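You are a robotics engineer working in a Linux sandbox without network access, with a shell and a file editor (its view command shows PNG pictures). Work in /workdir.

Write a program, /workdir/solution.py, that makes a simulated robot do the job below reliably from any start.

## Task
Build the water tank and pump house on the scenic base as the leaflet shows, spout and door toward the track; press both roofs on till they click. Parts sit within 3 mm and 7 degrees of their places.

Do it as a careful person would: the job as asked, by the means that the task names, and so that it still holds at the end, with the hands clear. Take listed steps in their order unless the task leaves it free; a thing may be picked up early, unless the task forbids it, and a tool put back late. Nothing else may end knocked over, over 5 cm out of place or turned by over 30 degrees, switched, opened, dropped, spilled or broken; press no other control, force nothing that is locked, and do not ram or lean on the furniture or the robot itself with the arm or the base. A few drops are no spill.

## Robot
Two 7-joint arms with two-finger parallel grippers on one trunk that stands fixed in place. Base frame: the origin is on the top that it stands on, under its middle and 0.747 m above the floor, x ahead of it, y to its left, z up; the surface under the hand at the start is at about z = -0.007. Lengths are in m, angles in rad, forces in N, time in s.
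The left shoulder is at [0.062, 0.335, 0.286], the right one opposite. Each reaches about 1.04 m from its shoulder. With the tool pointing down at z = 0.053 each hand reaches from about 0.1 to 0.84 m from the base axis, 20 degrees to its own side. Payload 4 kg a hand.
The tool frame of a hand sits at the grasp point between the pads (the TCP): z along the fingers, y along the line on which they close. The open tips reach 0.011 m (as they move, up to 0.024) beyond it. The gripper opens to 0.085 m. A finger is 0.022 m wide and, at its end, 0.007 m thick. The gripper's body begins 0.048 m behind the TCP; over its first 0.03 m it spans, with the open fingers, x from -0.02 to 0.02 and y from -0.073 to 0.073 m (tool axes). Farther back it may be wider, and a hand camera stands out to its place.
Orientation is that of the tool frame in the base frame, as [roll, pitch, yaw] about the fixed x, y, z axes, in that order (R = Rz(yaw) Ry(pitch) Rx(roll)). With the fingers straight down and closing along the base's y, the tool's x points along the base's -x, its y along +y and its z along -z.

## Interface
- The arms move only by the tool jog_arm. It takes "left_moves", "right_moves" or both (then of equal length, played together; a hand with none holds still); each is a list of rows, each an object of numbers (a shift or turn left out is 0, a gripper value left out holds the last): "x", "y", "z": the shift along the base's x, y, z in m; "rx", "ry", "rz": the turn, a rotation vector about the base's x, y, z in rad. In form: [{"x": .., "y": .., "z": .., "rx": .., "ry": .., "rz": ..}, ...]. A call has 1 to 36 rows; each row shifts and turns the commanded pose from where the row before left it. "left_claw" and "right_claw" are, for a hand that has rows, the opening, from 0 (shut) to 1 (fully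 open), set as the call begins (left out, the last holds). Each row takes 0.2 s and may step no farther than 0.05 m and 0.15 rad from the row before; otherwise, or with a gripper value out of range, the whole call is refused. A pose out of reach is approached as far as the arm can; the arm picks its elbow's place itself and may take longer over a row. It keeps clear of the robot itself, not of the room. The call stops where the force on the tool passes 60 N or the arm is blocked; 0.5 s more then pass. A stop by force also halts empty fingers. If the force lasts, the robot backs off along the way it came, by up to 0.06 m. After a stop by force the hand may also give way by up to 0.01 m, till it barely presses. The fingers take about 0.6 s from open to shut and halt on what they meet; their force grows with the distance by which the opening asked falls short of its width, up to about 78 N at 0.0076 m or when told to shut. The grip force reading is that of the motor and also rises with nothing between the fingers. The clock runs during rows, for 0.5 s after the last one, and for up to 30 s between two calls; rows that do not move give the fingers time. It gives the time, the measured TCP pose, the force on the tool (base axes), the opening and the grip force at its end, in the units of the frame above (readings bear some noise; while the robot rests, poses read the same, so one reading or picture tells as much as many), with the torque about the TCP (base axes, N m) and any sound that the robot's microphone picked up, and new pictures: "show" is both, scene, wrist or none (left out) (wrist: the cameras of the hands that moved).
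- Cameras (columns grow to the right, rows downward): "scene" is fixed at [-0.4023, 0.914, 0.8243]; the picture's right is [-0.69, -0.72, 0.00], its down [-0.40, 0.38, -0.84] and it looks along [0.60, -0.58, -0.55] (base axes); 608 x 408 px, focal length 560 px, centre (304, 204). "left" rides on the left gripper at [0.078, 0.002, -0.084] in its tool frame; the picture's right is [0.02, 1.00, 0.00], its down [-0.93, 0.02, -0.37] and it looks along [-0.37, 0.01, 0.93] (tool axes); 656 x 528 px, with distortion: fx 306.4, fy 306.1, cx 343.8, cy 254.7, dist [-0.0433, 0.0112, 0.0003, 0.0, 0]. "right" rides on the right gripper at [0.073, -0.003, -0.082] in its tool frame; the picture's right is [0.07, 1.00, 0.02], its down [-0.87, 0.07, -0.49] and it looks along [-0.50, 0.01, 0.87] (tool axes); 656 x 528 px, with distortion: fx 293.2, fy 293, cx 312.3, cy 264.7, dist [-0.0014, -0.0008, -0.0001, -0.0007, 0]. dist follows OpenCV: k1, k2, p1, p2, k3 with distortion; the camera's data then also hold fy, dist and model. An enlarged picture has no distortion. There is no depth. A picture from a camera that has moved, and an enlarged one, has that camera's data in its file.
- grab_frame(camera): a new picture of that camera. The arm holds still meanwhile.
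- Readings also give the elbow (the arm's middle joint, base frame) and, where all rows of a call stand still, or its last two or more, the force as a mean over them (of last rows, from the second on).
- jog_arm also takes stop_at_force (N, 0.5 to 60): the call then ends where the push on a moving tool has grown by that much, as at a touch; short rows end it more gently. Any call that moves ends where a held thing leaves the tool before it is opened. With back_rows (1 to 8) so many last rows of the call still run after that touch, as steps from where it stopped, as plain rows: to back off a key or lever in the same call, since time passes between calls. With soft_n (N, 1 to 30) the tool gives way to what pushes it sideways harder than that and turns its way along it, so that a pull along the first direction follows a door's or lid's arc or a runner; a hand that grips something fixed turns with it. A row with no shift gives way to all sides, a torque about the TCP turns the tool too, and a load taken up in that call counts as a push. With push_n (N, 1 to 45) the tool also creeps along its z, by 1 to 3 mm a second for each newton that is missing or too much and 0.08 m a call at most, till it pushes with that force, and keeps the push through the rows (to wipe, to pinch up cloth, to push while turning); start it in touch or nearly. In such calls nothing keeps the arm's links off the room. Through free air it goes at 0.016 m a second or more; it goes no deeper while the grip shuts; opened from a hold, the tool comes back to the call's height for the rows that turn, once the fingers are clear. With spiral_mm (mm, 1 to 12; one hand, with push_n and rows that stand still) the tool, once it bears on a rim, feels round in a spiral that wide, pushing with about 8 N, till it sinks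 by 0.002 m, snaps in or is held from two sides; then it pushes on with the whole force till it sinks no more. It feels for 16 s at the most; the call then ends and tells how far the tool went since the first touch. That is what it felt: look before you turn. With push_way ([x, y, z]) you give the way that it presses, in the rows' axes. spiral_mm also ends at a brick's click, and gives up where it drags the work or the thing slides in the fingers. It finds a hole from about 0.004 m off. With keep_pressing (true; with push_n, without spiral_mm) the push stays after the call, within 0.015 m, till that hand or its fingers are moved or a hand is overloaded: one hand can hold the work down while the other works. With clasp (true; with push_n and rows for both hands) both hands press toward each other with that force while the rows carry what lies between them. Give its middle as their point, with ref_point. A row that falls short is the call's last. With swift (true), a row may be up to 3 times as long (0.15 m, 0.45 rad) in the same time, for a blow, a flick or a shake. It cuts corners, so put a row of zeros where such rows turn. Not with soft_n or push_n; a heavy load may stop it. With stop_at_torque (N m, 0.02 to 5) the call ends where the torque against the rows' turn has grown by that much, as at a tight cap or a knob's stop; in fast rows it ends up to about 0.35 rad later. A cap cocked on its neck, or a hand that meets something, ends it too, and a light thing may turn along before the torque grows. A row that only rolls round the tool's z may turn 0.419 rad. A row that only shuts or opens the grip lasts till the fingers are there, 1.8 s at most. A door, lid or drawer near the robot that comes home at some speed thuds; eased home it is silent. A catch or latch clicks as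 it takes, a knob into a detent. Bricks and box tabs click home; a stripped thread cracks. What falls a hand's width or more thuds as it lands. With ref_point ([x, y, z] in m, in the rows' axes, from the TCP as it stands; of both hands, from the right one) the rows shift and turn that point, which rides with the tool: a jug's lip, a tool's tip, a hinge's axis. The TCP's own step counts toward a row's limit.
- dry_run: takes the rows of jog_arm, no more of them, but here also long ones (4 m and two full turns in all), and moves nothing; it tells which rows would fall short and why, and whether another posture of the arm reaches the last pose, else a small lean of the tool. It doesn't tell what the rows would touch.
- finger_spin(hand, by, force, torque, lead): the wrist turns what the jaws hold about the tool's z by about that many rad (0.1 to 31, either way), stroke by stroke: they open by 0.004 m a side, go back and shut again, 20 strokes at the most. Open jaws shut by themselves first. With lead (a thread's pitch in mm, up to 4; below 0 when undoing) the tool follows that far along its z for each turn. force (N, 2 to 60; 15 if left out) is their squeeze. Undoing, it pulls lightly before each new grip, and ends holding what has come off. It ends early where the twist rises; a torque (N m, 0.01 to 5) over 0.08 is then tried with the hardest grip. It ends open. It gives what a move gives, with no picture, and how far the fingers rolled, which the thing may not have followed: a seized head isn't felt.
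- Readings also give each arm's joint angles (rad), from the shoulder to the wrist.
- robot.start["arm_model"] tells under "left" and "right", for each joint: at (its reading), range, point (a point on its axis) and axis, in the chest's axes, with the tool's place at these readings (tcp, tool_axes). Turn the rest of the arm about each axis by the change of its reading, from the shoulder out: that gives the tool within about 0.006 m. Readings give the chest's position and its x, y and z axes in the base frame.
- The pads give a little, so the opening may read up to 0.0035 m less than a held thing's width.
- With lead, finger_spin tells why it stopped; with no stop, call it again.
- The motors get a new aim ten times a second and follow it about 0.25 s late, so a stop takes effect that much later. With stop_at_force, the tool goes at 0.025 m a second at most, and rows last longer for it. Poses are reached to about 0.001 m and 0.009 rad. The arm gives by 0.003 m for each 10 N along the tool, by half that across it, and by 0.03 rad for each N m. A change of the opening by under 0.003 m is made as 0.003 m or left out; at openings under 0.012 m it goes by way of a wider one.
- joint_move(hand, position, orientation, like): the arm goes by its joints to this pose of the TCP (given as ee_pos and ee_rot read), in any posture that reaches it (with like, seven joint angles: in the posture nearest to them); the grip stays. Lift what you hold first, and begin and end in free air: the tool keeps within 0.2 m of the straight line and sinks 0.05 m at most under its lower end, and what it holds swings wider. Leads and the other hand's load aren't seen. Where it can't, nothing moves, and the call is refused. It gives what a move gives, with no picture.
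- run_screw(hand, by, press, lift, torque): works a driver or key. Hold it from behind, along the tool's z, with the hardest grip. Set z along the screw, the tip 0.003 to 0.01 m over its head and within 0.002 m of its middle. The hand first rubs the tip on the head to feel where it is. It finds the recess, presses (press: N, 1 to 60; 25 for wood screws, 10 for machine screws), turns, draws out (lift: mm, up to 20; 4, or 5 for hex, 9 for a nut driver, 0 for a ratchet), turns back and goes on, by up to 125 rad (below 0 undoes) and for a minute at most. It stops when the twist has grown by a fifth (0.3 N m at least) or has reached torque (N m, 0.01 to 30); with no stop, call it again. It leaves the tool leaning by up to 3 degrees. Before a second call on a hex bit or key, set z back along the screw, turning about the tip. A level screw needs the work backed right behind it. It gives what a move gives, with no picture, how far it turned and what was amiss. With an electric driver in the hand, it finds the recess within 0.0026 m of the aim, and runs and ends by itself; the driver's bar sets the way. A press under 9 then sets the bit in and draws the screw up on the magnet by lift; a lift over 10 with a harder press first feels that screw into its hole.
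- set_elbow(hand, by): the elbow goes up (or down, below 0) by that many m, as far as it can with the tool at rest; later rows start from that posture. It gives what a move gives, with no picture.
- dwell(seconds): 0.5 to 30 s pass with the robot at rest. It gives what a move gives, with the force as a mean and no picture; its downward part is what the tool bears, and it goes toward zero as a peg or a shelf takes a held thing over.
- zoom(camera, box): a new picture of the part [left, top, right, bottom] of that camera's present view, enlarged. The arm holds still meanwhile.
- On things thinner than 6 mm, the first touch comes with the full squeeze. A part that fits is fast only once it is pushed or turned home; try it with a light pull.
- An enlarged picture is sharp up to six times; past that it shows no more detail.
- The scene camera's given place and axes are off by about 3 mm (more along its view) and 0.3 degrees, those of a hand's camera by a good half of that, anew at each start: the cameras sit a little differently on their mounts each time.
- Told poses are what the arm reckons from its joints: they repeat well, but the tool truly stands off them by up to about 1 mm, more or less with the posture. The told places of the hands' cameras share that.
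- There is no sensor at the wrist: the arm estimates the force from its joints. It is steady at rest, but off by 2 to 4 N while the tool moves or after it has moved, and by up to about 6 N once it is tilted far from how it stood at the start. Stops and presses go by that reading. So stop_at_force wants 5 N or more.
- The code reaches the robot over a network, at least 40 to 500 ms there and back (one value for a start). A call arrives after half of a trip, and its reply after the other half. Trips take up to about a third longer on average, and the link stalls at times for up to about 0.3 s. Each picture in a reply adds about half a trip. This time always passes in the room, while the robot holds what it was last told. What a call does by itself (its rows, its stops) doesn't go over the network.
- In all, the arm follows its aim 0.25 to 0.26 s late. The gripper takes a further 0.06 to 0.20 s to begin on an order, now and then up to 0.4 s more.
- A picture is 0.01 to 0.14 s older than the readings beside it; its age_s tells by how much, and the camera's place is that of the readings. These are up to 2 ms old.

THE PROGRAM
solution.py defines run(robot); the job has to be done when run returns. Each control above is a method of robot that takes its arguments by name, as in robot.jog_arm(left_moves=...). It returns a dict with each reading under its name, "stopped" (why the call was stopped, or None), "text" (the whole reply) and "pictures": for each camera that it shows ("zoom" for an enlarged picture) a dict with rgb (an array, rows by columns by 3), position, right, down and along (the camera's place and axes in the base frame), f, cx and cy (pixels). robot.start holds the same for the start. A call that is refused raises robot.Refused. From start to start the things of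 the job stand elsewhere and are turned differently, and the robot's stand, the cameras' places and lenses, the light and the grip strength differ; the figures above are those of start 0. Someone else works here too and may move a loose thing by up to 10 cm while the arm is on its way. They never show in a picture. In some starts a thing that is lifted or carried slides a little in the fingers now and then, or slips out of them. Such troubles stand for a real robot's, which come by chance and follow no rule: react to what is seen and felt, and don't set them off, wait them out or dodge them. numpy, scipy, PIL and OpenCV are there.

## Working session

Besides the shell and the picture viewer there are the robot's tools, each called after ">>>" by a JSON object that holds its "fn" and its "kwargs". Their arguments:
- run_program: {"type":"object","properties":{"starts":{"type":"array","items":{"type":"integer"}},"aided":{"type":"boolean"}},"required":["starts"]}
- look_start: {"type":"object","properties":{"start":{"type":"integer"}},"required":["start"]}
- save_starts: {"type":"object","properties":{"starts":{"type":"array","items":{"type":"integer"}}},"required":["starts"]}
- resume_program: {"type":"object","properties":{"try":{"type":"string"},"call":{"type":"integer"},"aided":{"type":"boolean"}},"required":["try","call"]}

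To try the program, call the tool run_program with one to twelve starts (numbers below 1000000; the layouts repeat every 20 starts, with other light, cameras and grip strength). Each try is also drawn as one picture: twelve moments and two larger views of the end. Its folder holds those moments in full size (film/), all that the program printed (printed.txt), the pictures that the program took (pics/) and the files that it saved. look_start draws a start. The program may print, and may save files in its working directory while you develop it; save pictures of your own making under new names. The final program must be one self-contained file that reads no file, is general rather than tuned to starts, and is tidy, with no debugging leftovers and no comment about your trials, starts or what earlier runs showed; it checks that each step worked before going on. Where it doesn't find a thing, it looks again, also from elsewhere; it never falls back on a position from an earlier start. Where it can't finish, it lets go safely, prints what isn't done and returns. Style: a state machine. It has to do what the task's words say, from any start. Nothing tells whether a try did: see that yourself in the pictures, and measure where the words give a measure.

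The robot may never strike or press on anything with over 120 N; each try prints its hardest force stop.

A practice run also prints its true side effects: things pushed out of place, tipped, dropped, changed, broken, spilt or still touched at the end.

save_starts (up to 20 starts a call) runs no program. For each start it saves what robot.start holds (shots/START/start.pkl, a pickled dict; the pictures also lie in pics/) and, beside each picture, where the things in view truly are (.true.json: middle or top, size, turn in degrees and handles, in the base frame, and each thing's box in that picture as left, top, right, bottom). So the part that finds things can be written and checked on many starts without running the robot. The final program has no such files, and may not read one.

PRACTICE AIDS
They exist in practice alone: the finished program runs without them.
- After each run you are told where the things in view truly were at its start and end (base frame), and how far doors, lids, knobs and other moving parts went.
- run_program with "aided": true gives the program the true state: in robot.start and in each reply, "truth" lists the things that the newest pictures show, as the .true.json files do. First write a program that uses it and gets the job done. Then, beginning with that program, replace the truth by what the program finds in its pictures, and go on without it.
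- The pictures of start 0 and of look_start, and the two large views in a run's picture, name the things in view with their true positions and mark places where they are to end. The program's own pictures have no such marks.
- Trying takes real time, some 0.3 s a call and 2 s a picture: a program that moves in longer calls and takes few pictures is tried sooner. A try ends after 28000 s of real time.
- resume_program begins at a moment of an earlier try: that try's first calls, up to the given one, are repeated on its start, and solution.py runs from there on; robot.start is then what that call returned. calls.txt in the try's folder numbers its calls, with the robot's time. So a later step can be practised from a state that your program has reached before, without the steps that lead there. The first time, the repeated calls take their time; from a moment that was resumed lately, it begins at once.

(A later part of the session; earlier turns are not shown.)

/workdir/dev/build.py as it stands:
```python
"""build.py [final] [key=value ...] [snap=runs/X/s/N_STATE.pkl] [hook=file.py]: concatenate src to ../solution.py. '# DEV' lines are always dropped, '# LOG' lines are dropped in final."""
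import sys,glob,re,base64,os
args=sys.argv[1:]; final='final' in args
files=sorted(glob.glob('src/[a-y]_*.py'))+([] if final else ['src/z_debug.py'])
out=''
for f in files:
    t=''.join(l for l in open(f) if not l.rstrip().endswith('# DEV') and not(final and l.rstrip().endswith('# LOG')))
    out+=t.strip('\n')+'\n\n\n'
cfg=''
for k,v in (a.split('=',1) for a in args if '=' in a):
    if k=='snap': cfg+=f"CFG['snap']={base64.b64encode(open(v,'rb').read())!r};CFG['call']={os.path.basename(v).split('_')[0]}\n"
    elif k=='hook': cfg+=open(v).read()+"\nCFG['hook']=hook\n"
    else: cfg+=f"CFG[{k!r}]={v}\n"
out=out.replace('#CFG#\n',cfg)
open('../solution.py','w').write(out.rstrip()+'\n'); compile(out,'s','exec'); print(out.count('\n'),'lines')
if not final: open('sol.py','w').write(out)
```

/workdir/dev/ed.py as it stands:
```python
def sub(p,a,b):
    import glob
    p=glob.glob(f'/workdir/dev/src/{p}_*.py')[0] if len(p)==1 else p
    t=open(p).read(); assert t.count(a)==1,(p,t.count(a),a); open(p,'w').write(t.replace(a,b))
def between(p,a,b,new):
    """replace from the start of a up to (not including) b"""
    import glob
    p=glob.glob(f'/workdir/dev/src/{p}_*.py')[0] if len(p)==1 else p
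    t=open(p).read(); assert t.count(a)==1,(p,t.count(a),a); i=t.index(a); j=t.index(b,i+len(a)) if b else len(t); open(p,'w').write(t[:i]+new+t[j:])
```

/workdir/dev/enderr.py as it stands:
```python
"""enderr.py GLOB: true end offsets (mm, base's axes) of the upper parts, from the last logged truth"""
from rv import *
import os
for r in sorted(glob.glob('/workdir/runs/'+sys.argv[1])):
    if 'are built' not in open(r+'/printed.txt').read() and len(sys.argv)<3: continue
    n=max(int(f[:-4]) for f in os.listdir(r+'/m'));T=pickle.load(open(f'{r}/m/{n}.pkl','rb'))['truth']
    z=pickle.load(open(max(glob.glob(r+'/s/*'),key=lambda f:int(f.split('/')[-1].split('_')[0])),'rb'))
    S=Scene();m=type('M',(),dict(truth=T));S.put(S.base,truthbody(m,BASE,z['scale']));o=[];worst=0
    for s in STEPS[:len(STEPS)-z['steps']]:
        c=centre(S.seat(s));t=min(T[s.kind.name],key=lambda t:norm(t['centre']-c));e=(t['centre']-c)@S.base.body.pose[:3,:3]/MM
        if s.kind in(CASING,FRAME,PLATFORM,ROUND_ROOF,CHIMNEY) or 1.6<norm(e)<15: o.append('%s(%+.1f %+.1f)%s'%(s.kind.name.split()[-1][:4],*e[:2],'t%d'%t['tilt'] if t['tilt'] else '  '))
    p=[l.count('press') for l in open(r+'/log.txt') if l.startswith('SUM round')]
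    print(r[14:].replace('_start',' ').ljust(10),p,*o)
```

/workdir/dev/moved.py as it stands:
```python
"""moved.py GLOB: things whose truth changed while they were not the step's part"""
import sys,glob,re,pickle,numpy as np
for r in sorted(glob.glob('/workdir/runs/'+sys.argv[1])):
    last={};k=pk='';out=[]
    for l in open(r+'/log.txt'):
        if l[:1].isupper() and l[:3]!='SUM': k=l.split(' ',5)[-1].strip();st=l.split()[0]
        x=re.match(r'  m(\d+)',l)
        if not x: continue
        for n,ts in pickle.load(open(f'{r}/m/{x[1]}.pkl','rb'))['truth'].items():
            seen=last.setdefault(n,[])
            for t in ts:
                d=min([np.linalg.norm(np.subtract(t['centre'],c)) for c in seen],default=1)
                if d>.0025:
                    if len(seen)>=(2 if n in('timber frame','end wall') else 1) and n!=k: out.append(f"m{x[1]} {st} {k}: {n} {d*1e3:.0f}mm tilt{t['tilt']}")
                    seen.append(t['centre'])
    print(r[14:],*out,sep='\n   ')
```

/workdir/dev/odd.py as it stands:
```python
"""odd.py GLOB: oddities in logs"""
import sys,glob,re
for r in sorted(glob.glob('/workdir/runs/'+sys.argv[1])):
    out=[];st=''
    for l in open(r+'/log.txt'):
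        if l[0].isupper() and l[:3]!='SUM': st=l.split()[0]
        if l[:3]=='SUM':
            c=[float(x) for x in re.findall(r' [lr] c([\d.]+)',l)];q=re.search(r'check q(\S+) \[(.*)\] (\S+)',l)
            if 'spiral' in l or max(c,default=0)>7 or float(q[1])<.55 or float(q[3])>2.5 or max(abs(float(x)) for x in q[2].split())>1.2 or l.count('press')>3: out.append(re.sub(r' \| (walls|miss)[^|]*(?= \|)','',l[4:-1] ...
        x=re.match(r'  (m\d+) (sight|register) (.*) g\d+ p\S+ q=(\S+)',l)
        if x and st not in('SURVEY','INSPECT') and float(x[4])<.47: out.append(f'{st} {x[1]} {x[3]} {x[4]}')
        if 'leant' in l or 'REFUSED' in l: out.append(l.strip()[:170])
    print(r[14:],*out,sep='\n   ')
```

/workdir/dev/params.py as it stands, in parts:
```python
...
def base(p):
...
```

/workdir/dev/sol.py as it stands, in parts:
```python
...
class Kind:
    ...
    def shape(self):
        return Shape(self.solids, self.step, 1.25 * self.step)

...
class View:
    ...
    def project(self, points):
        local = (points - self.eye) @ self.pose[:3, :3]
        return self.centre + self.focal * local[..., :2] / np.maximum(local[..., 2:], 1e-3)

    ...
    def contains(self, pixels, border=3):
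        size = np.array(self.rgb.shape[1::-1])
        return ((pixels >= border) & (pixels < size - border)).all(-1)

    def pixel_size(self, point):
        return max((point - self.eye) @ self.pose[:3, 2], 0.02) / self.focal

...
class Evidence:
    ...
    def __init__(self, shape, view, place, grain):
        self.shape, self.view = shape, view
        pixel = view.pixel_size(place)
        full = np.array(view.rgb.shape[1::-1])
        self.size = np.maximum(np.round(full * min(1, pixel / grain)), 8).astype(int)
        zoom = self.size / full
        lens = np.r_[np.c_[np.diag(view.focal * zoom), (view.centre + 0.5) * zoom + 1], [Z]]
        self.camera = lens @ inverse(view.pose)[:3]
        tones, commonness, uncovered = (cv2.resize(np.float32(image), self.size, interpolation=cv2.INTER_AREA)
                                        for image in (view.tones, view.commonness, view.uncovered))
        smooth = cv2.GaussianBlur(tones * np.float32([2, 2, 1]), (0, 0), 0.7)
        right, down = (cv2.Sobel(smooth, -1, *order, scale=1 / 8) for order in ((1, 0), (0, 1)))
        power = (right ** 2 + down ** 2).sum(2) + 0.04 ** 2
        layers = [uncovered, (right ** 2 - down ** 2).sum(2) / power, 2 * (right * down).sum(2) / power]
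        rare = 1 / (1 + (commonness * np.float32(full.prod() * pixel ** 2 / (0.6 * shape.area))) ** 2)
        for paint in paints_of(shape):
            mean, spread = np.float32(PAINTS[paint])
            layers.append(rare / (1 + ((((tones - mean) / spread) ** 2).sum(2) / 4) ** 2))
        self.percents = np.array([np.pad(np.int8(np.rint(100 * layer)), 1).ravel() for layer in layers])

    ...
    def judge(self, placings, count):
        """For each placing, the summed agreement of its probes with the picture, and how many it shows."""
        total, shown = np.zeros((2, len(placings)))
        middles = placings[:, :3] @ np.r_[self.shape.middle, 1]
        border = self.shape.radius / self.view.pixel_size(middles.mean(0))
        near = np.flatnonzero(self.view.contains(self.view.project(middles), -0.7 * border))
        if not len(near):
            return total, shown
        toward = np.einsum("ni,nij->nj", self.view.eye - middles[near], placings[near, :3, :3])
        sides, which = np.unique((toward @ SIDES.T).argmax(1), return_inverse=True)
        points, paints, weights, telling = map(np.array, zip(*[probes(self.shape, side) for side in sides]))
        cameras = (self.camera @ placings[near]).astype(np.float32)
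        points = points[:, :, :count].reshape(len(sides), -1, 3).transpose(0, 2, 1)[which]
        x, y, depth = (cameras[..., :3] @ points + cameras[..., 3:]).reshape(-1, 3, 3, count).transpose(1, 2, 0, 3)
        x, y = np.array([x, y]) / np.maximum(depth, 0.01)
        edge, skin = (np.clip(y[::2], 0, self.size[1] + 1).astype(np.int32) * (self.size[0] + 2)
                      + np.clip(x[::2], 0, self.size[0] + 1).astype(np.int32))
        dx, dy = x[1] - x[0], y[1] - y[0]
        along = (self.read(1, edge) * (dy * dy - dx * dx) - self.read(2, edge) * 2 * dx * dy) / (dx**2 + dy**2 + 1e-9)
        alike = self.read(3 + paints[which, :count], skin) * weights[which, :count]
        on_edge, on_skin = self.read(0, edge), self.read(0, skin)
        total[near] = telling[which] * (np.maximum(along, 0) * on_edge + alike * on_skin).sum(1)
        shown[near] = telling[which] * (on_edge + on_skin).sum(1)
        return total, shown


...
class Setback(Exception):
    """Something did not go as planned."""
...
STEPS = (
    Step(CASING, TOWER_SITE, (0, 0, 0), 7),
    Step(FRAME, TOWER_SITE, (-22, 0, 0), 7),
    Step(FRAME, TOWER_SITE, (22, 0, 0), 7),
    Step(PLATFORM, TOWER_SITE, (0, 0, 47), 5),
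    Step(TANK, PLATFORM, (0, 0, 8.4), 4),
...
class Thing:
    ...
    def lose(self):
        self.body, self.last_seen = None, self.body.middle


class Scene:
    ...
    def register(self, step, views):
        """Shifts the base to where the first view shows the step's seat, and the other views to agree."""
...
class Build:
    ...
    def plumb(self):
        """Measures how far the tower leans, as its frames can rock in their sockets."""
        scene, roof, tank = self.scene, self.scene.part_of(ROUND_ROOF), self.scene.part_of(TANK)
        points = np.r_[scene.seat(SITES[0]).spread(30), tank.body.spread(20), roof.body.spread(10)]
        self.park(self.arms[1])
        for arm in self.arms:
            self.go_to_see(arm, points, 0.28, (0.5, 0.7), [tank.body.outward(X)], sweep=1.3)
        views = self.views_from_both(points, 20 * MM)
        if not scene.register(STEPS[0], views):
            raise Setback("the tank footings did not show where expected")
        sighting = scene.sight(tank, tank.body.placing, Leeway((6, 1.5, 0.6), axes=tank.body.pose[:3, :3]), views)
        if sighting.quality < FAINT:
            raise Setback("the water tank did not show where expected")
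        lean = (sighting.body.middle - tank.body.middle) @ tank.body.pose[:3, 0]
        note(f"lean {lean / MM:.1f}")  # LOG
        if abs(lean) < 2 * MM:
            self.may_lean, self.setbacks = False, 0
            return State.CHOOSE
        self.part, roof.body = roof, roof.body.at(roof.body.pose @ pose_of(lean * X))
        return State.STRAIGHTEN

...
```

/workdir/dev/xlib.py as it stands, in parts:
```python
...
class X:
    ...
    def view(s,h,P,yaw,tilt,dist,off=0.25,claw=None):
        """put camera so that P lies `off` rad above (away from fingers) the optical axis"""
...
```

```bash
cd /workdir/dev; cat > /tmp/e1.py <<'EOF'
from ed import *
sub('d','''        pixel = view.pixel_size(place)
        full =''','''        pixel = view.pixel_size(place)
        self.border = shape.radius / pixel
        full =''')
sub('d','''        border = self.shape.radius / self.view.pixel_size(middles.mean(0))
        near = np.flatnonzero(self.view.contains(self.view.project(middles), -0.7 * border))''','''        near = np.flatnonzero(self.view.contains(self.view.project(middles), -0.7 * self.border))''')
sub('h','''        if not scene.register(STEPS[0], views):
            raise Setback(''','''        if not scene.register(STEPS[0], views):
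            scene.base.lose()
            raise Setback(''')
EOF
./py /tmp/e1.py; python build.py limit=6000; timeout 500 ./py mock.py 5 2>&1 | tail -5
```

```text
2312 lines
5 37s 16 OK ['l c6.7 w4+12 z24 o0 t0', 'r c8.3 w4+12 z31 o6 t30']
```

>>> {"fn": "run_program", "kwargs": {"starts": [1004,1019,1010,1013,1001,1002,1006,1015], "aided": true}}

```text
start 1004: the program ran to its end; ended at 1330 s after 613 calls; force stops 0; side effects: none; picture: runs/025_start1004/film.png
truly, at the start (base frame, m): scenic base middle [0.281, -0.053, 0.024], turned -93.0 degrees; red pipe casing middle [0.233, 0.234, 0.028], turned 162.0 degrees; timber frame middle [0.229, 0.317, 0.028], turned 74.0 degrees; timber frame middle [0.22, 0.289, 0.028], turned 87.0 degrees; tank platform middle [0.329, 0.325, 0.008], turned 91.0 degrees; water tank middle [0.324, 0.234, 0.026], turned 179.0 degrees; white model ladder middle [0.215, 0.17, 0.053], turned -93.0 degrees; door wall middle [0.216, -0.283, 0.02], turned -24.0 degrees; two-window wall middle [0.26, -0.287, 0.02], turned 126.0 degrees; end wall middle [0.223, -0.388, 0.02], turned 34.0 degrees; end wall middle [0.229, -0.417, 0.02], turned -146.0 degrees; brick chimney middle [0.261, -0.336, 0.013], turned 173.0 degrees; round green roof middle [0.325, 0.155, 0.017], turned -75.0 degrees; grey gabled roof middle [0.295, -0.406, 0.015], turned 32.0 degrees; water stop leaflet middle [0.506, 0.014, 0.128], turned -94.0 degrees; water tank parts board middle [0.265, 0.248, 0.003], turned -93.0 degrees
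truly, at the end (base frame, m): scenic base middle [0.282, -0.052, 0.024], turned -92.0 degrees; red pipe casing middle [0.298, 0.011, 0.042], turned 178.0 degrees; timber frame middle [0.298, -0.012, 0.042], turned -92.0 degrees; timber frame middle [0.3, 0.034, 0.042], turned 88.0 degrees; tank platform middle [0.299, 0.011, 0.07], turned 88.0 degrees; water tank middle [0.291, 0.011, 0.097], turned -92.0 degrees; white model ladder middle [0.297, -0.028, 0.067], turned -92.0 degrees; door wall middle [0.28, -0.127, 0.034], turned -92.0 degrees; end wall middle [0.3, -0.102, 0.034], turned 178.0 degrees; end wall middle [0.298, -0.153, 0.034], turned 178.0 degrees; brick chimney middle [0.299, -0.127, 0.081], turned 177.0 degrees; round green roof middle [0.3, 0.01, 0.132], turned -95.0 degrees; grey gabled roof middle [0.299, -0.127, 0.061], turned 87.0 degrees; pump house parts board middle [0.27, -0.337, 0.006], turned -93.0 degrees; water tank parts board middle [0.264, 0.248, 0.003], turned -93.0 degrees; water stop leaflet middle [0.506, 0.014, 0.128], turned -94.0 degrees
viewpoint: there is no clear way
The water tank and the pump house are built.
real 1924 s, cpu 311 s, 190 pictures, 326 MB

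start 1019: the program ran to its end; ended at 1405 s after 648 calls; force stops 0; side effects: none; picture: runs/025_start1019/film.png
truly, at the start (base frame, m): scenic base middle [0.402, -0.041, 0.019], turned -77.0 degrees; timber frame middle [0.266, 0.303, 0.023], turned 119.0 degrees; timber frame middle [0.254, 0.257, 0.023], turned 103.0 degrees; tank platform middle [0.311, 0.369, 0.003], turned -101.0 degrees; water tank middle [0.359, 0.272, 0.021], turned 49.0 degrees; white model ladder middle [0.285, 0.17, 0.045], turned -76.0 degrees; door wall middle [0.42, -0.264, 0.015], turned 33.0 degrees; two-window wall middle [0.375, -0.264, 0.015], turned -118.0 degrees; end wall middle [0.419, -0.323, 0.015], turned 101.0 degrees; end wall middle [0.426, -0.368, 0.015], turned -134.0 degrees; brick chimney middle [0.492, -0.361, 0.009], turned -162.0 degrees; round green roof middle [0.361, 0.16, 0.012], turned -114.0 degrees; grey gabled roof middle [0.477, -0.272, 0.01], turned -17.0 degrees; water tank parts board middle [0.308, 0.25, 0.0], turned -76.0 degrees; water stop leaflet middle [0.636, -0.059, 0.126], turned -74.0 degrees; pump house parts board middle [0.443, -0.298, 0.003], turned -82.0 degrees
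truly, at the end (base frame, m): scenic base middle [0.403, -0.041, 0.019], turned -76.0 degrees; red pipe casing middle [0.402, 0.018, 0.035], turned 14.0 degrees; timber frame middle [0.408, -0.002, 0.035], turned 104.0 degrees; timber frame middle [0.398, 0.038, 0.035], turned 104.0 degrees; tank platform middle [0.403, 0.018, 0.06], turned 104.0 degrees; water tank middle [0.394, 0.016, 0.085], turned -76.0 degrees; white model ladder middle [0.411, -0.017, 0.058], turned -77.0 degrees; door wall middle [0.421, -0.105, 0.028], turned 103.0 degrees; two-window wall middle [0.454, -0.097, 0.028], turned -76.0 degrees; end wall middle [0.432, -0.079, 0.028], turned -166.0 degrees; end wall middle [0.442, -0.123, 0.028], turned -167.0 degrees; brick chimney middle [0.437, -0.101, 0.07], turned -166.0 degrees; round green roof middle [0.402, 0.018, 0.115], turned -117.0 degrees; grey gabled roof middle [0.437, -0.101, 0.052], turned 103.0 degrees; pump house parts board middle [0.443, -0.298, 0.003], turned -82.0 degrees; water tank parts board middle [0.308, 0.25, 0.0], turned -76.0 degrees
The water tank and the pump house are built.
real 1999 s, cpu 269 s, 182 pictures, 314 MB

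start 1010: the program ran to its end; ended at 1516 s after 605 calls; force stops 0; side effects: none; picture: runs/025_start1010/film.png
truly, at the start (base frame, m): scenic base middle [0.323, 0.01, 0.023], turned -90.0 degrees; red pipe casing middle [0.197, 0.44, 0.021], turned 53.0 degrees; timber frame middle [0.253, 0.391, 0.027], turned 90.0 degrees; timber frame middle [0.258, 0.359, 0.027], turned 90.0 degrees; tank platform middle [0.342, 0.429, 0.007], turned 52.0 degrees; water tank middle [0.352, 0.223, 0.025], turned 37.0 degrees; white model ladder middle [0.252, 0.238, 0.049], turned -90.0 degrees; door wall middle [0.218, -0.221, 0.019], turned -179.0 degrees; two-window wall middle [0.255, -0.207, 0.019], turned 82.0 degrees; end wall middle [0.229, -0.295, 0.019], turned 177.0 degrees; end wall middle [0.237, -0.325, 0.019], turned 72.0 degrees; brick chimney middle [0.267, -0.32, 0.013], turned -36.0 degrees; round green roof middle [0.329, -0.202, 0.017], turned 56.0 degrees; grey gabled roof middle [0.314, 0.328, 0.015], turned 20.0 degrees; water stop leaflet middle [0.532, 0.057, 0.13], turned -89.0 degrees; water tank parts board middle [0.294, 0.31, 0.004], turned -90.0 degrees
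truly, at the end (base frame, m): scenic base middle [0.323, 0.01, 0.023], turned -90.0 degrees; red pipe casing middle [0.337, 0.067, 0.039], turned -1.0 degrees; timber frame middle [0.337, 0.046, 0.04], turned -90.0 degrees; timber frame middle [0.337, 0.087, 0.04], turned 90.0 degrees; tank platform middle [0.337, 0.067, 0.065], turned -90.0 degrees; water tank middle [0.329, 0.067, 0.089], turned -89.0 degrees; white model ladder middle [0.337, 0.032, 0.062], turned -90.0 degrees; door wall middle [0.325, -0.057, 0.032], turned 90.0 degrees; end wall middle [0.341, -0.034, 0.032], turned 180.0 degrees; end wall middle [0.341, -0.08, 0.032], turned 0.0 degrees; brick chimney middle [0.341, -0.057, 0.074], turned 0.0 degrees; round green roof middle [0.338, 0.067, 0.119], turned 67.0 degrees; grey gabled roof middle [0.342, -0.057, 0.056], turned -90.0 degrees; water tank parts board middle [0.294, 0.31, 0.004], turned -90.0 degrees; pump house parts board middle [0.263, -0.266, 0.007], turned -93.0 degrees; water stop leaflet middle [0.532, 0.057, 0.13], turned -89.0 degrees
The water tank and the pump house are built.
real 2173 s, cpu 356 s, 178 pictures, 366 MB

start 1013: the program ran to its end; ended at 1389 s after 665 calls; force stops 0; side effects: none; picture: runs/025_start1013/film.png
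truly, at the start (base frame, m): scenic base middle [0.4, -0.025, 0.023], turned -99.0 degrees; red pipe casing middle [0.351, 0.417, 0.021], turned 136.0 degrees; timber frame middle [0.385, 0.367, 0.027], turned 81.0 degrees; timber frame middle [0.377, 0.319, 0.027], turned 81.0 degrees; tank platform middle [0.494, 0.347, 0.008], turned -95.0 degrees; water tank middle [0.445, 0.283, 0.025], turned 129.0 degrees; white model ladder middle [0.361, 0.208, 0.05], turned -99.0 degrees; door wall middle [0.322, -0.239, 0.019], turned -80.0 degrees; two-window wall middle [0.281, -0.252, 0.019], turned 162.0 degrees; end wall middle [0.285, -0.329, 0.019], turned 180.0 degrees; end wall middle [0.29, -0.371, 0.019], turned 70.0 degrees; brick chimney middle [0.317, -0.349, 0.013], turned -118.0 degrees; round green roof middle [0.455, 0.169, 0.016], turned 69.0 degrees; grey gabled roof middle [0.378, -0.41, 0.012], turned 149.0 degrees; water stop leaflet middle [0.626, 0.015, 0.129], turned -95.0 degrees; water tank parts board middle [0.415, 0.276, 0.003], turned -99.0 degrees
truly, at the end (base frame, m): scenic base middle [0.4, -0.025, 0.023], turned -99.0 degrees; red pipe casing middle [0.423, 0.032, 0.04], turned 82.0 degrees; timber frame middle [0.419, 0.011, 0.041], turned -98.0 degrees; timber frame middle [0.426, 0.053, 0.041], turned -99.0 degrees; tank platform middle [0.423, 0.033, 0.067], turned 82.0 degrees; water tank middle [0.414, 0.034, 0.092], turned -98.0 degrees; white model ladder middle [0.417, -0.004, 0.064], turned -98.0 degrees; door wall middle [0.391, -0.094, 0.033], turned -99.0 degrees; end wall middle [0.412, -0.074, 0.033], turned 171.0 degrees; end wall middle [0.406, -0.12, 0.033], turned -9.0 degrees; brick chimney middle [0.409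, -0.097, 0.077], turned -99.0 degrees; round green roof middle [0.423, 0.032, 0.124], turned 69.0 degrees; grey gabled roof middle [0.409, -0.097, 0.058], turned -99.0 degrees; pump house parts board middle [0.32, -0.298, 0.007], turned -90.0 degrees; water tank parts board middle [0.415, 0.276, 0.003], turned -99.0 degrees
The water tank and the pump house are built.
real 1982 s, cpu 295 s, 200 pictures, 316 MB

start 1001: the program ran to its end; ended at 1300 s after 643 calls; force stops 0; side effects: none; picture: runs/025_start1001/film.png
truly, at the start (base frame, m): scenic base middle [0.366, 0.014, 0.023], turned -92.0 degrees; red pipe casing middle [0.249, 0.455, 0.021], turned 0.0 degrees; timber frame middle [0.313, 0.386, 0.027], turned 84.0 degrees; timber frame middle [0.305, 0.331, 0.027], turned 77.0 degrees; tank platform middle [0.389, 0.39, 0.007], turned 7.0 degrees; water tank middle [0.382, 0.301, 0.025], turned 12.0 degrees; white model ladder middle [0.301, 0.241, 0.05], turned -92.0 degrees; door wall middle [0.294, -0.183, 0.019], turned 69.0 degrees; two-window wall middle [0.316, -0.216, 0.019], turned 73.0 degrees; end wall middle [0.308, -0.258, 0.019], turned 166.0 degrees; end wall middle [0.302, -0.317, 0.019], turned 67.0 degrees; brick chimney middle [0.323, -0.368, 0.007], turned -98.0 degrees; round green roof middle [0.38, 0.216, 0.016], turned 151.0 degrees; grey gabled roof middle [0.396, -0.244, 0.014], turned 19.0 degrees; water stop leaflet middle [0.584, -0.031, 0.128], turned -96.0 degrees; water tank parts board middle [0.348, 0.315, 0.003], turned -92.0 degrees
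truly, at the end (base frame, m): scenic base middle [0.366, 0.015, 0.023], turned -92.0 degrees; red pipe casing middle [0.383, 0.074, 0.04], turned -2.0 degrees; timber frame middle [0.381, 0.053, 0.04], turned -92.0 degrees; timber frame middle [0.383, 0.096, 0.04], turned -92.0 degrees; tank platform middle [0.382, 0.074, 0.067], turned -92.0 degrees; water tank middle [0.373, 0.074, 0.093], turned -92.0 degrees; white model ladder middle [0.381, 0.037, 0.064], turned -92.0 degrees; two-window wall middle [0.401, -0.057, 0.032], turned 88.0 degrees; end wall middle [0.384, -0.033, 0.032], turned 178.0 degrees; end wall middle [0.382, -0.08, 0.032], turned -1.0 degrees; brick chimney middle [0.383, -0.056, 0.077], turned -93.0 degrees; round green roof middle [0.382, 0.074, 0.125], turned 128.0 degrees; grey gabled roof middle [0.383, -0.057, 0.058], turned 87.0 degrees; water tank parts board middle [0.348, 0.315, 0.003], turned -92.0 degrees; pump house parts board middle [0.33, -0.245, 0.006], turned -101.0 degrees; water stop leaflet middle [0.584, -0.031, 0.128], turned -96.0 degrees
The water tank and the pump house are built.
real 1935 s, cpu 294 s, 186 pictures, 370 MB

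start 1002: the program ran to its end; ended at 1497 s after 682 calls; force stops 0; side effects: none; picture: runs/025_start1002/film.png
truly, at the start (base frame, m): scenic base middle [0.36, 0.05, 0.028], turned -79.0 degrees; red pipe casing middle [0.166, 0.337, 0.026], turned 68.0 degrees; timber frame middle [0.214, 0.398, 0.032], turned 118.0 degrees; timber frame middle [0.221, 0.369, 0.032], turned 101.0 degrees; tank platform middle [0.305, 0.465, 0.012], turned 83.0 degrees; water tank middle [0.342, 0.35, 0.03], turned 180.0 degrees; white model ladder middle [0.243, 0.252, 0.057], turned -79.0 degrees; door wall middle [0.372, -0.154, 0.024], turned 40.0 degrees; two-window wall middle [0.334, -0.179, 0.024], turned -73.0 degrees; end wall middle [0.368, -0.262, 0.024], turned -59.0 degrees; end wall middle [0.364, -0.302, 0.024], turned -87.0 degrees; brick chimney middle [0.426, -0.304, 0.017], turned -25.0 degrees; round green roof middle [0.436, -0.163, 0.021], turned 5.0 degrees; grey gabled roof middle [0.335, 0.235, 0.019], turned -83.0 degrees; pump house parts board middle [0.388, -0.216, 0.011], turned -82.0 degrees; water stop leaflet middle [0.572, 0.139, 0.132], turned -80.0 degrees
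truly, at the end (base frame, m): scenic base middle [0.36, 0.05, 0.028], turned -79.0 degrees; red pipe casing middle [0.361, 0.114, 0.046], turned -169.0 degrees; timber frame middle [0.366, 0.092, 0.046], turned 101.0 degrees; timber frame middle [0.357, 0.136, 0.046], turned 101.0 degrees; tank platform middle [0.362, 0.114, 0.074], turned -79.0 degrees; water tank middle [0.352, 0.112, 0.101], turned -80.0 degrees; white model ladder middle [0.369, 0.076, 0.071], turned -79.0 degrees; door wall middle [0.375, -0.023, 0.038], turned 101.0 degrees; two-window wall middle [0.412, -0.015, 0.038], turned -79.0 degrees; end wall middle [0.389, 0.006, 0.038], turned 12.0 degrees; end wall middle [0.398, -0.043, 0.038], turned -169.0 degrees; brick chimney middle [0.393, -0.019, 0.085], turned 11.0 degrees; round green roof middle [0.361, 0.113, 0.135], turned 45.0 degrees; grey gabled roof middle [0.394, -0.019, 0.065], turned 101.0 degrees; water tank parts board middle [0.273, 0.339, 0.007], turned -79.0 degrees; pump house parts board middle [0.388, -0.216, 0.011], turned -82.0 degrees
take: stopped in row 2 (left hand): the held thing left the tool; the commanded pose is now the measured one
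viewpoint: there is no clear way
viewpoint: there is no clear way
The water tank and the pump house are built.
real 2150 s, cpu 327 s, 194 pictures, 362 MB

start 1006: the program ran to its end; ended at 1293 s after 637 calls; force stops 0; side effects: none; picture: runs/025_start1006/film.png
truly, at the start (base frame, m): scenic base middle [0.385, 0.024, 0.023], turned -94.0 degrees; red pipe casing middle [0.356, 0.321, 0.026], turned 124.0 degrees; timber frame middle [0.329, 0.441, 0.027], turned 88.0 degrees; timber frame middle [0.333, 0.368, 0.027], turned 86.0 degrees; tank platform middle [0.431, 0.408, 0.007], turned 4.0 degrees; water tank middle [0.418, 0.295, 0.025], turned 76.0 degrees; white model ladder middle [0.325, 0.25, 0.051], turned -94.0 degrees; door wall middle [0.316, -0.195, 0.018], turned 72.0 degrees; two-window wall middle [0.372, -0.206, 0.018], turned 61.0 degrees; end wall middle [0.301, -0.293, 0.018], turned -125.0 degrees; end wall middle [0.305, -0.332, 0.018], turned 50.0 degrees; brick chimney middle [0.378, -0.283, 0.012], turned 176.0 degrees; round green roof middle [0.442, -0.257, 0.016], turned 21.0 degrees; grey gabled roof middle [0.438, 0.221, 0.013], turned 69.0 degrees; pump house parts board middle [0.361, -0.261, 0.005], turned -108.0 degrees; water tank parts board middle [0.376, 0.326, 0.002], turned -94.0 degrees
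truly, at the end (base frame, m): scenic base middle [0.386, 0.024, 0.023], turned -94.0 degrees; red pipe casing middle [0.405, 0.086, 0.041], turned 176.0 degrees; timber frame middle [0.404, 0.064, 0.041], turned -94.0 degrees; timber frame middle [0.407, 0.109, 0.041], turned -94.0 degrees; tank platform middle [0.405, 0.086, 0.069], turned -94.0 degrees; water tank middle [0.396, 0.086, 0.095], turned -94.0 degrees; white model ladder middle [0.402, 0.047, 0.065], turned -93.0 degrees; door wall middle [0.383, -0.049, 0.033], turned 86.0 degrees; two-window wall middle [0.42, -0.052, 0.033], turned 86.0 degrees; end wall middle [0.404, -0.026, 0.033], turned 175.0 degrees; end wall middle [0.4, -0.075, 0.033], turned -4.0 degrees; brick chimney middle [0.401, -0.051, 0.079], turned 176.0 degrees; round green roof middle [0.405, 0.086, 0.129], turned 59.0 degrees; grey gabled roof middle [0.402, -0.051, 0.059], turned -94.0 degrees; water tank parts board middle [0.377, 0.326, 0.002], turned -94.0 degrees; pump house parts board middle [0.361, -0.261, 0.005], turned -108.0 degrees
carry: stopped (right hand): the held thing left the tool; the commanded pose is now the measured one
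The water tank and the pump house are built.
real 1981 s, cpu 340 s, 194 pictures, 359 MB

start 1015: the program ran to its end; ended at 1594 s after 742 calls; force stops 0; side effects: none; picture: runs/025_start1015/film.png
truly, at the start (base frame, m): scenic base middle [0.31, -0.042, 0.018], turned -91.0 degrees; red pipe casing middle [0.205, 0.26, 0.021], turned -158.0 degrees; timber frame middle [0.242, 0.342, 0.021], turned 89.0 degrees; timber frame middle [0.23, 0.309, 0.021], turned 88.0 degrees; tank platform middle [0.318, 0.332, 0.003], turned -101.0 degrees; water tank middle [0.329, 0.235, 0.019], turned -38.0 degrees; white model ladder middle [0.24, 0.185, 0.044], turned -91.0 degrees; door wall middle [0.251, -0.277, 0.014], turned -19.0 degrees; two-window wall middle [0.221, -0.253, 0.014], turned -164.0 degrees; end wall middle [0.207, -0.316, 0.014], turned 34.0 degrees; end wall middle [0.192, -0.368, 0.014], turned -93.0 degrees; brick chimney middle [0.268, -0.428, 0.008], turned 74.0 degrees; round green roof middle [0.345, 0.15, 0.011], turned -87.0 degrees; grey gabled roof middle [0.316, -0.252, 0.009], turned 21.0 degrees; water stop leaflet middle [0.542, 0.006, 0.124], turned -91.0 degrees; water tank parts board middle [0.284, 0.258, -0.002], turned -91.0 degrees
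truly, at the end (base frame, m): scenic base middle [0.31, -0.042, 0.018], turned -91.0 degrees; red pipe casing middle [0.324, 0.017, 0.034], turned -91.0 degrees; timber frame middle [0.324, -0.004, 0.035], turned -91.0 degrees; timber frame middle [0.324, 0.038, 0.035], turned 89.0 degrees; tank platform middle [0.323, 0.017, 0.06], turned 90.0 degrees; water tank middle [0.314, 0.017, 0.085], turned -90.0 degrees; white model ladder middle [0.323, -0.019, 0.057], turned -91.0 degrees; door wall middle [0.311, -0.11, 0.027], turned -91.0 degrees; end wall middle [0.328, -0.087, 0.027], turned 179.0 degrees; end wall middle [0.328, -0.134, 0.027], turned 179.0 degrees; brick chimney middle [0.328, -0.11, 0.07], turned -1.0 degrees; round green roof middle [0.323, 0.017, 0.116], turned -109.0 degrees; grey gabled roof middle [0.328, -0.11, 0.052], turned 89.0 degrees; pump house parts board middle [0.237, -0.316, 0.001], turned -117.0 degrees; water tank parts board middle [0.284, 0.258, -0.002], turned -91.0 degrees
take: stopped in row 2 (right hand): the held thing left the tool; the commanded pose is now the measured one
The water tank and the pump house are built.
real 2166 s, cpu 354 s, 207 pictures, 343 MB
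```

```bash
cd /workdir/dev; ./py enderr.py '025_*'; python odd.py '025_*' | cut -c1-230; python moved.py '025_*' | cut -c1-200; grep -h "# lean" ../runs/025_*/log.txt | tr '\n' ' '; echo; grep -h "# press" ../runs/025_*/log.txt | tr '\n' ' '
```

```text
025 1001   [1] casi(+0.5 +1.4)   fram(-0.1 +0.6)   fram(+0.3 +0.1)   plat(+0.6 +0.4)   roof(+0.6 +0.4)   chim(+0.6 +0.1)  
025 1002   [1] casi(+0.5 -1.1)   fram(+0.5 -0.8)   fram(+0.6 -0.4)   plat(+0.7 -0.1)   tank(+0.7 -1.7)   roof(+1.5 -1.3)   chim(+0.7 -1.1)  
025 1004   [1] casi(+0.3 -0.6)   fram(-0.1 +0.6)   fram(+0.6 +0.2)   plat(+0.2 +0.4)   roof(+1.2 +1.4)   chim(+0.3 -1.0)  
025 1006   [1] casi(-0.2 +0.4)   fram(-0.9 +0.8)   fram(-0.5 +0.9)   plat(-0.2 +0.4)   roof(-0.2 +0.4)   chim(+0.6 -0.1)  
025 1010   [1] casi(+0.4 +1.0)   fram(+0.7 +1.0)   fram(+1.0 +1.0)   plat(+0.4 +1.0)   roof(+0.4 +2.0)   chim(+0.4 -0.5)  
025 1013   [1] casi(+0.0 +0.3)   fram(+0.0 -0.0)   fram(+0.1 -0.4)   plat(-1.0 +0.1)   roof(+0.0 +0.3)   chim(+0.1 +0.8)  
025 1015   [1] casi(-0.6 -0.3)   fram(-0.8 -0.6)   fram(-0.4 +0.1)   plat(-0.6 -1.3)   tank(-0.5 -2.3)   roof(-0.6 -1.3)   chim(-0.4 +0.3)  
025 1019   [1] casi(-0.4 +0.4)   fram(-0.6 +1.4)   fram(+0.2 +1.4)   plat(-0.2 +1.4)   roof(-0.4 +0.4)   chim(+0.2 +0.1)  
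025_start1001
   CARRY m178 scenic base 0.46
025_start1002
   chimney | lean 0.6 | r c0.0 w13+12 z11 o0 t0 | short 3.2 | spiral -0.2 | check q0.80 [-0.3 -0.4  0.1] 0.4
025_start1004
   end wall | r c8.1 w4+12 z31 o6 t30 | short 0.6 | check q0.71 [-0.2  0.2  0. ] 0.9
   end wall | r c8.0 w4+12 z31 o6 t30 | short 0.0 | check q0.73 [ 0.  -0.2 -0.1] 0.2
   chimney | lean 0.9 | r c6.2 w13+12 z14 o4 t15 | short 3.0 | spiral -0.5 | check q0.75 [-0.3  0.2  0. ] 0.5
025_start1006
   end wall | r c1.1 w4+12 z24 o0 t0 | r c1.1 w4+12 z24 o0 t0 | short 28.3 | spiral -0.5 | check q0.76 [-0.4  0.5  0.2] 0.6
025_start1010
   pipe casing | l c1.4 w18+12 z36 o2 t15 | short 4.7 | spiral 0.1 | check q0.82 [-0.1 -0.2  0.1] 0.9
   end wall | r c10.4 w4+5 z31 o6 t30 | short -0.2 | check q0.75 [-0.2  0.4  0.2] 0.5
   end wall | r c9.7 w4+12 z31 o6 t30 | short 25.9 | spiral -0.3 | check q0.77 [-0.6  0.1 -0. ] 0.5
025_start1013
   round roof | l c0.1 w14+12 z19 o0 t0 | short 0.7 | press 5.1 -0.3 [-0.1  0.3] | check q0.56 [ 1.5 -0.3 -0.8] 1.8
   ALIGN m192 house footings 0.41
   CHECK m195 house footings 0.45
   end wall | r c7.7 w4+12 z24 o2 t15 | short 33.2 | spiral -0.3 | check q0.66 [-0.1 -0.3 -0. ] 0.3
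   end wall | r c7.7 w4+12 z24 o2 t15 | short -0.2 | check q0.74 [ 0.3  0.3 -0.1] 0.6
025_start1015
   end wall | r c9.4 w4+12 z31 o6 t30 | short 0.1 | check q0.73 [0.  0.4 0.1] 0.4
   REFUSED joint_move it found no way there; nothing moved
   end wall | r c13.6 w32+12 z24 o4 t30 ASIDE | r c12.9 w32+12 z6 o3 t90 HANDOVER | short -0.4 | check q0.74 [ 0.1 -0.4  0. ] 0.3
   REFUSED joint_move it found no way there; nothing moved
   chimney | lean -0.0 | r c1.4 w13+12 z11 o2 t15 | r c12.0 w13+12 z19 o5 t105 ASIDE | r c11.1 w13+12 z16 o3 t60 | short 0.2 | check q0.78 [ 0.3 -0.1  0. ] 0.7
025_start1019
   round roof | l c0.1 w14+12 z19 o0 t0 | short 1.0 | press 16.9 -3.8 [-0.5  0.3] | check q0.69 [-0.3  0.  -2.4] 0.4
   door wall | r c0.2 w4+12 z23 o0 t0 | short 25.8 | spiral -0.2 | check q0.78 [ 0.2 -0.4  0.2] 0.6
   end wall | r c4.0 w4+12 z23 o0 t0 | short 31.7 | spiral -0.3 | check q0.74 [ 0.1 -0.4 -0.1] 0.9
025_start1001
025_start1002
025_start1004
   m153 CARRY two-window wall: chimney 52mm tilt0
025_start1006
025_start1010
025_start1013
025_start1015
025_start1019
  # lean 1.0   # lean 1.0   # lean 0.7   # lean 0.6   # lean 0.8   # lean 0.9   # lean 0.2   # lean 0.2   # lean 0.3   # lean 0.3   # lean 0.1   # lean 0.3   # lean -0.1   # lean -0.0   # lean -0.0   # lean -0.0 
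  # press 9.8 -0.7 [-0.7  0.1]   # press 13.7 -0.5 [-0.3  0. ]   # press 17.3 -2.5 [-0.7 -0.5]   # press 14.4 0.1 [-0.2  0. ]   # press 1.3 -0.6 [-0.2 -0.4]   # press 2.7 0.0 [ 0.2 -0.2]   # press 5.1 -0.9 [0.  0.1]   # press 4.3 0.3 [-0.1 -0.1]   # press 0.0 -0.6 [0.5 0.4]   # press 1.4 0.3 [-0.2  0.3]   # press 5.1 -0.3 [-0.1  0.3]   # press 7.9 -0.2 [0.3 0.3]   # press 16.7 -0.4 [-0.7  0.7]   # press 12.9 0.1 [ 0.1 -0.1]   # press 16.9 -3.8 [-0.5  0.3]   # press 12.9 -0.2 [0. 0.] 
```

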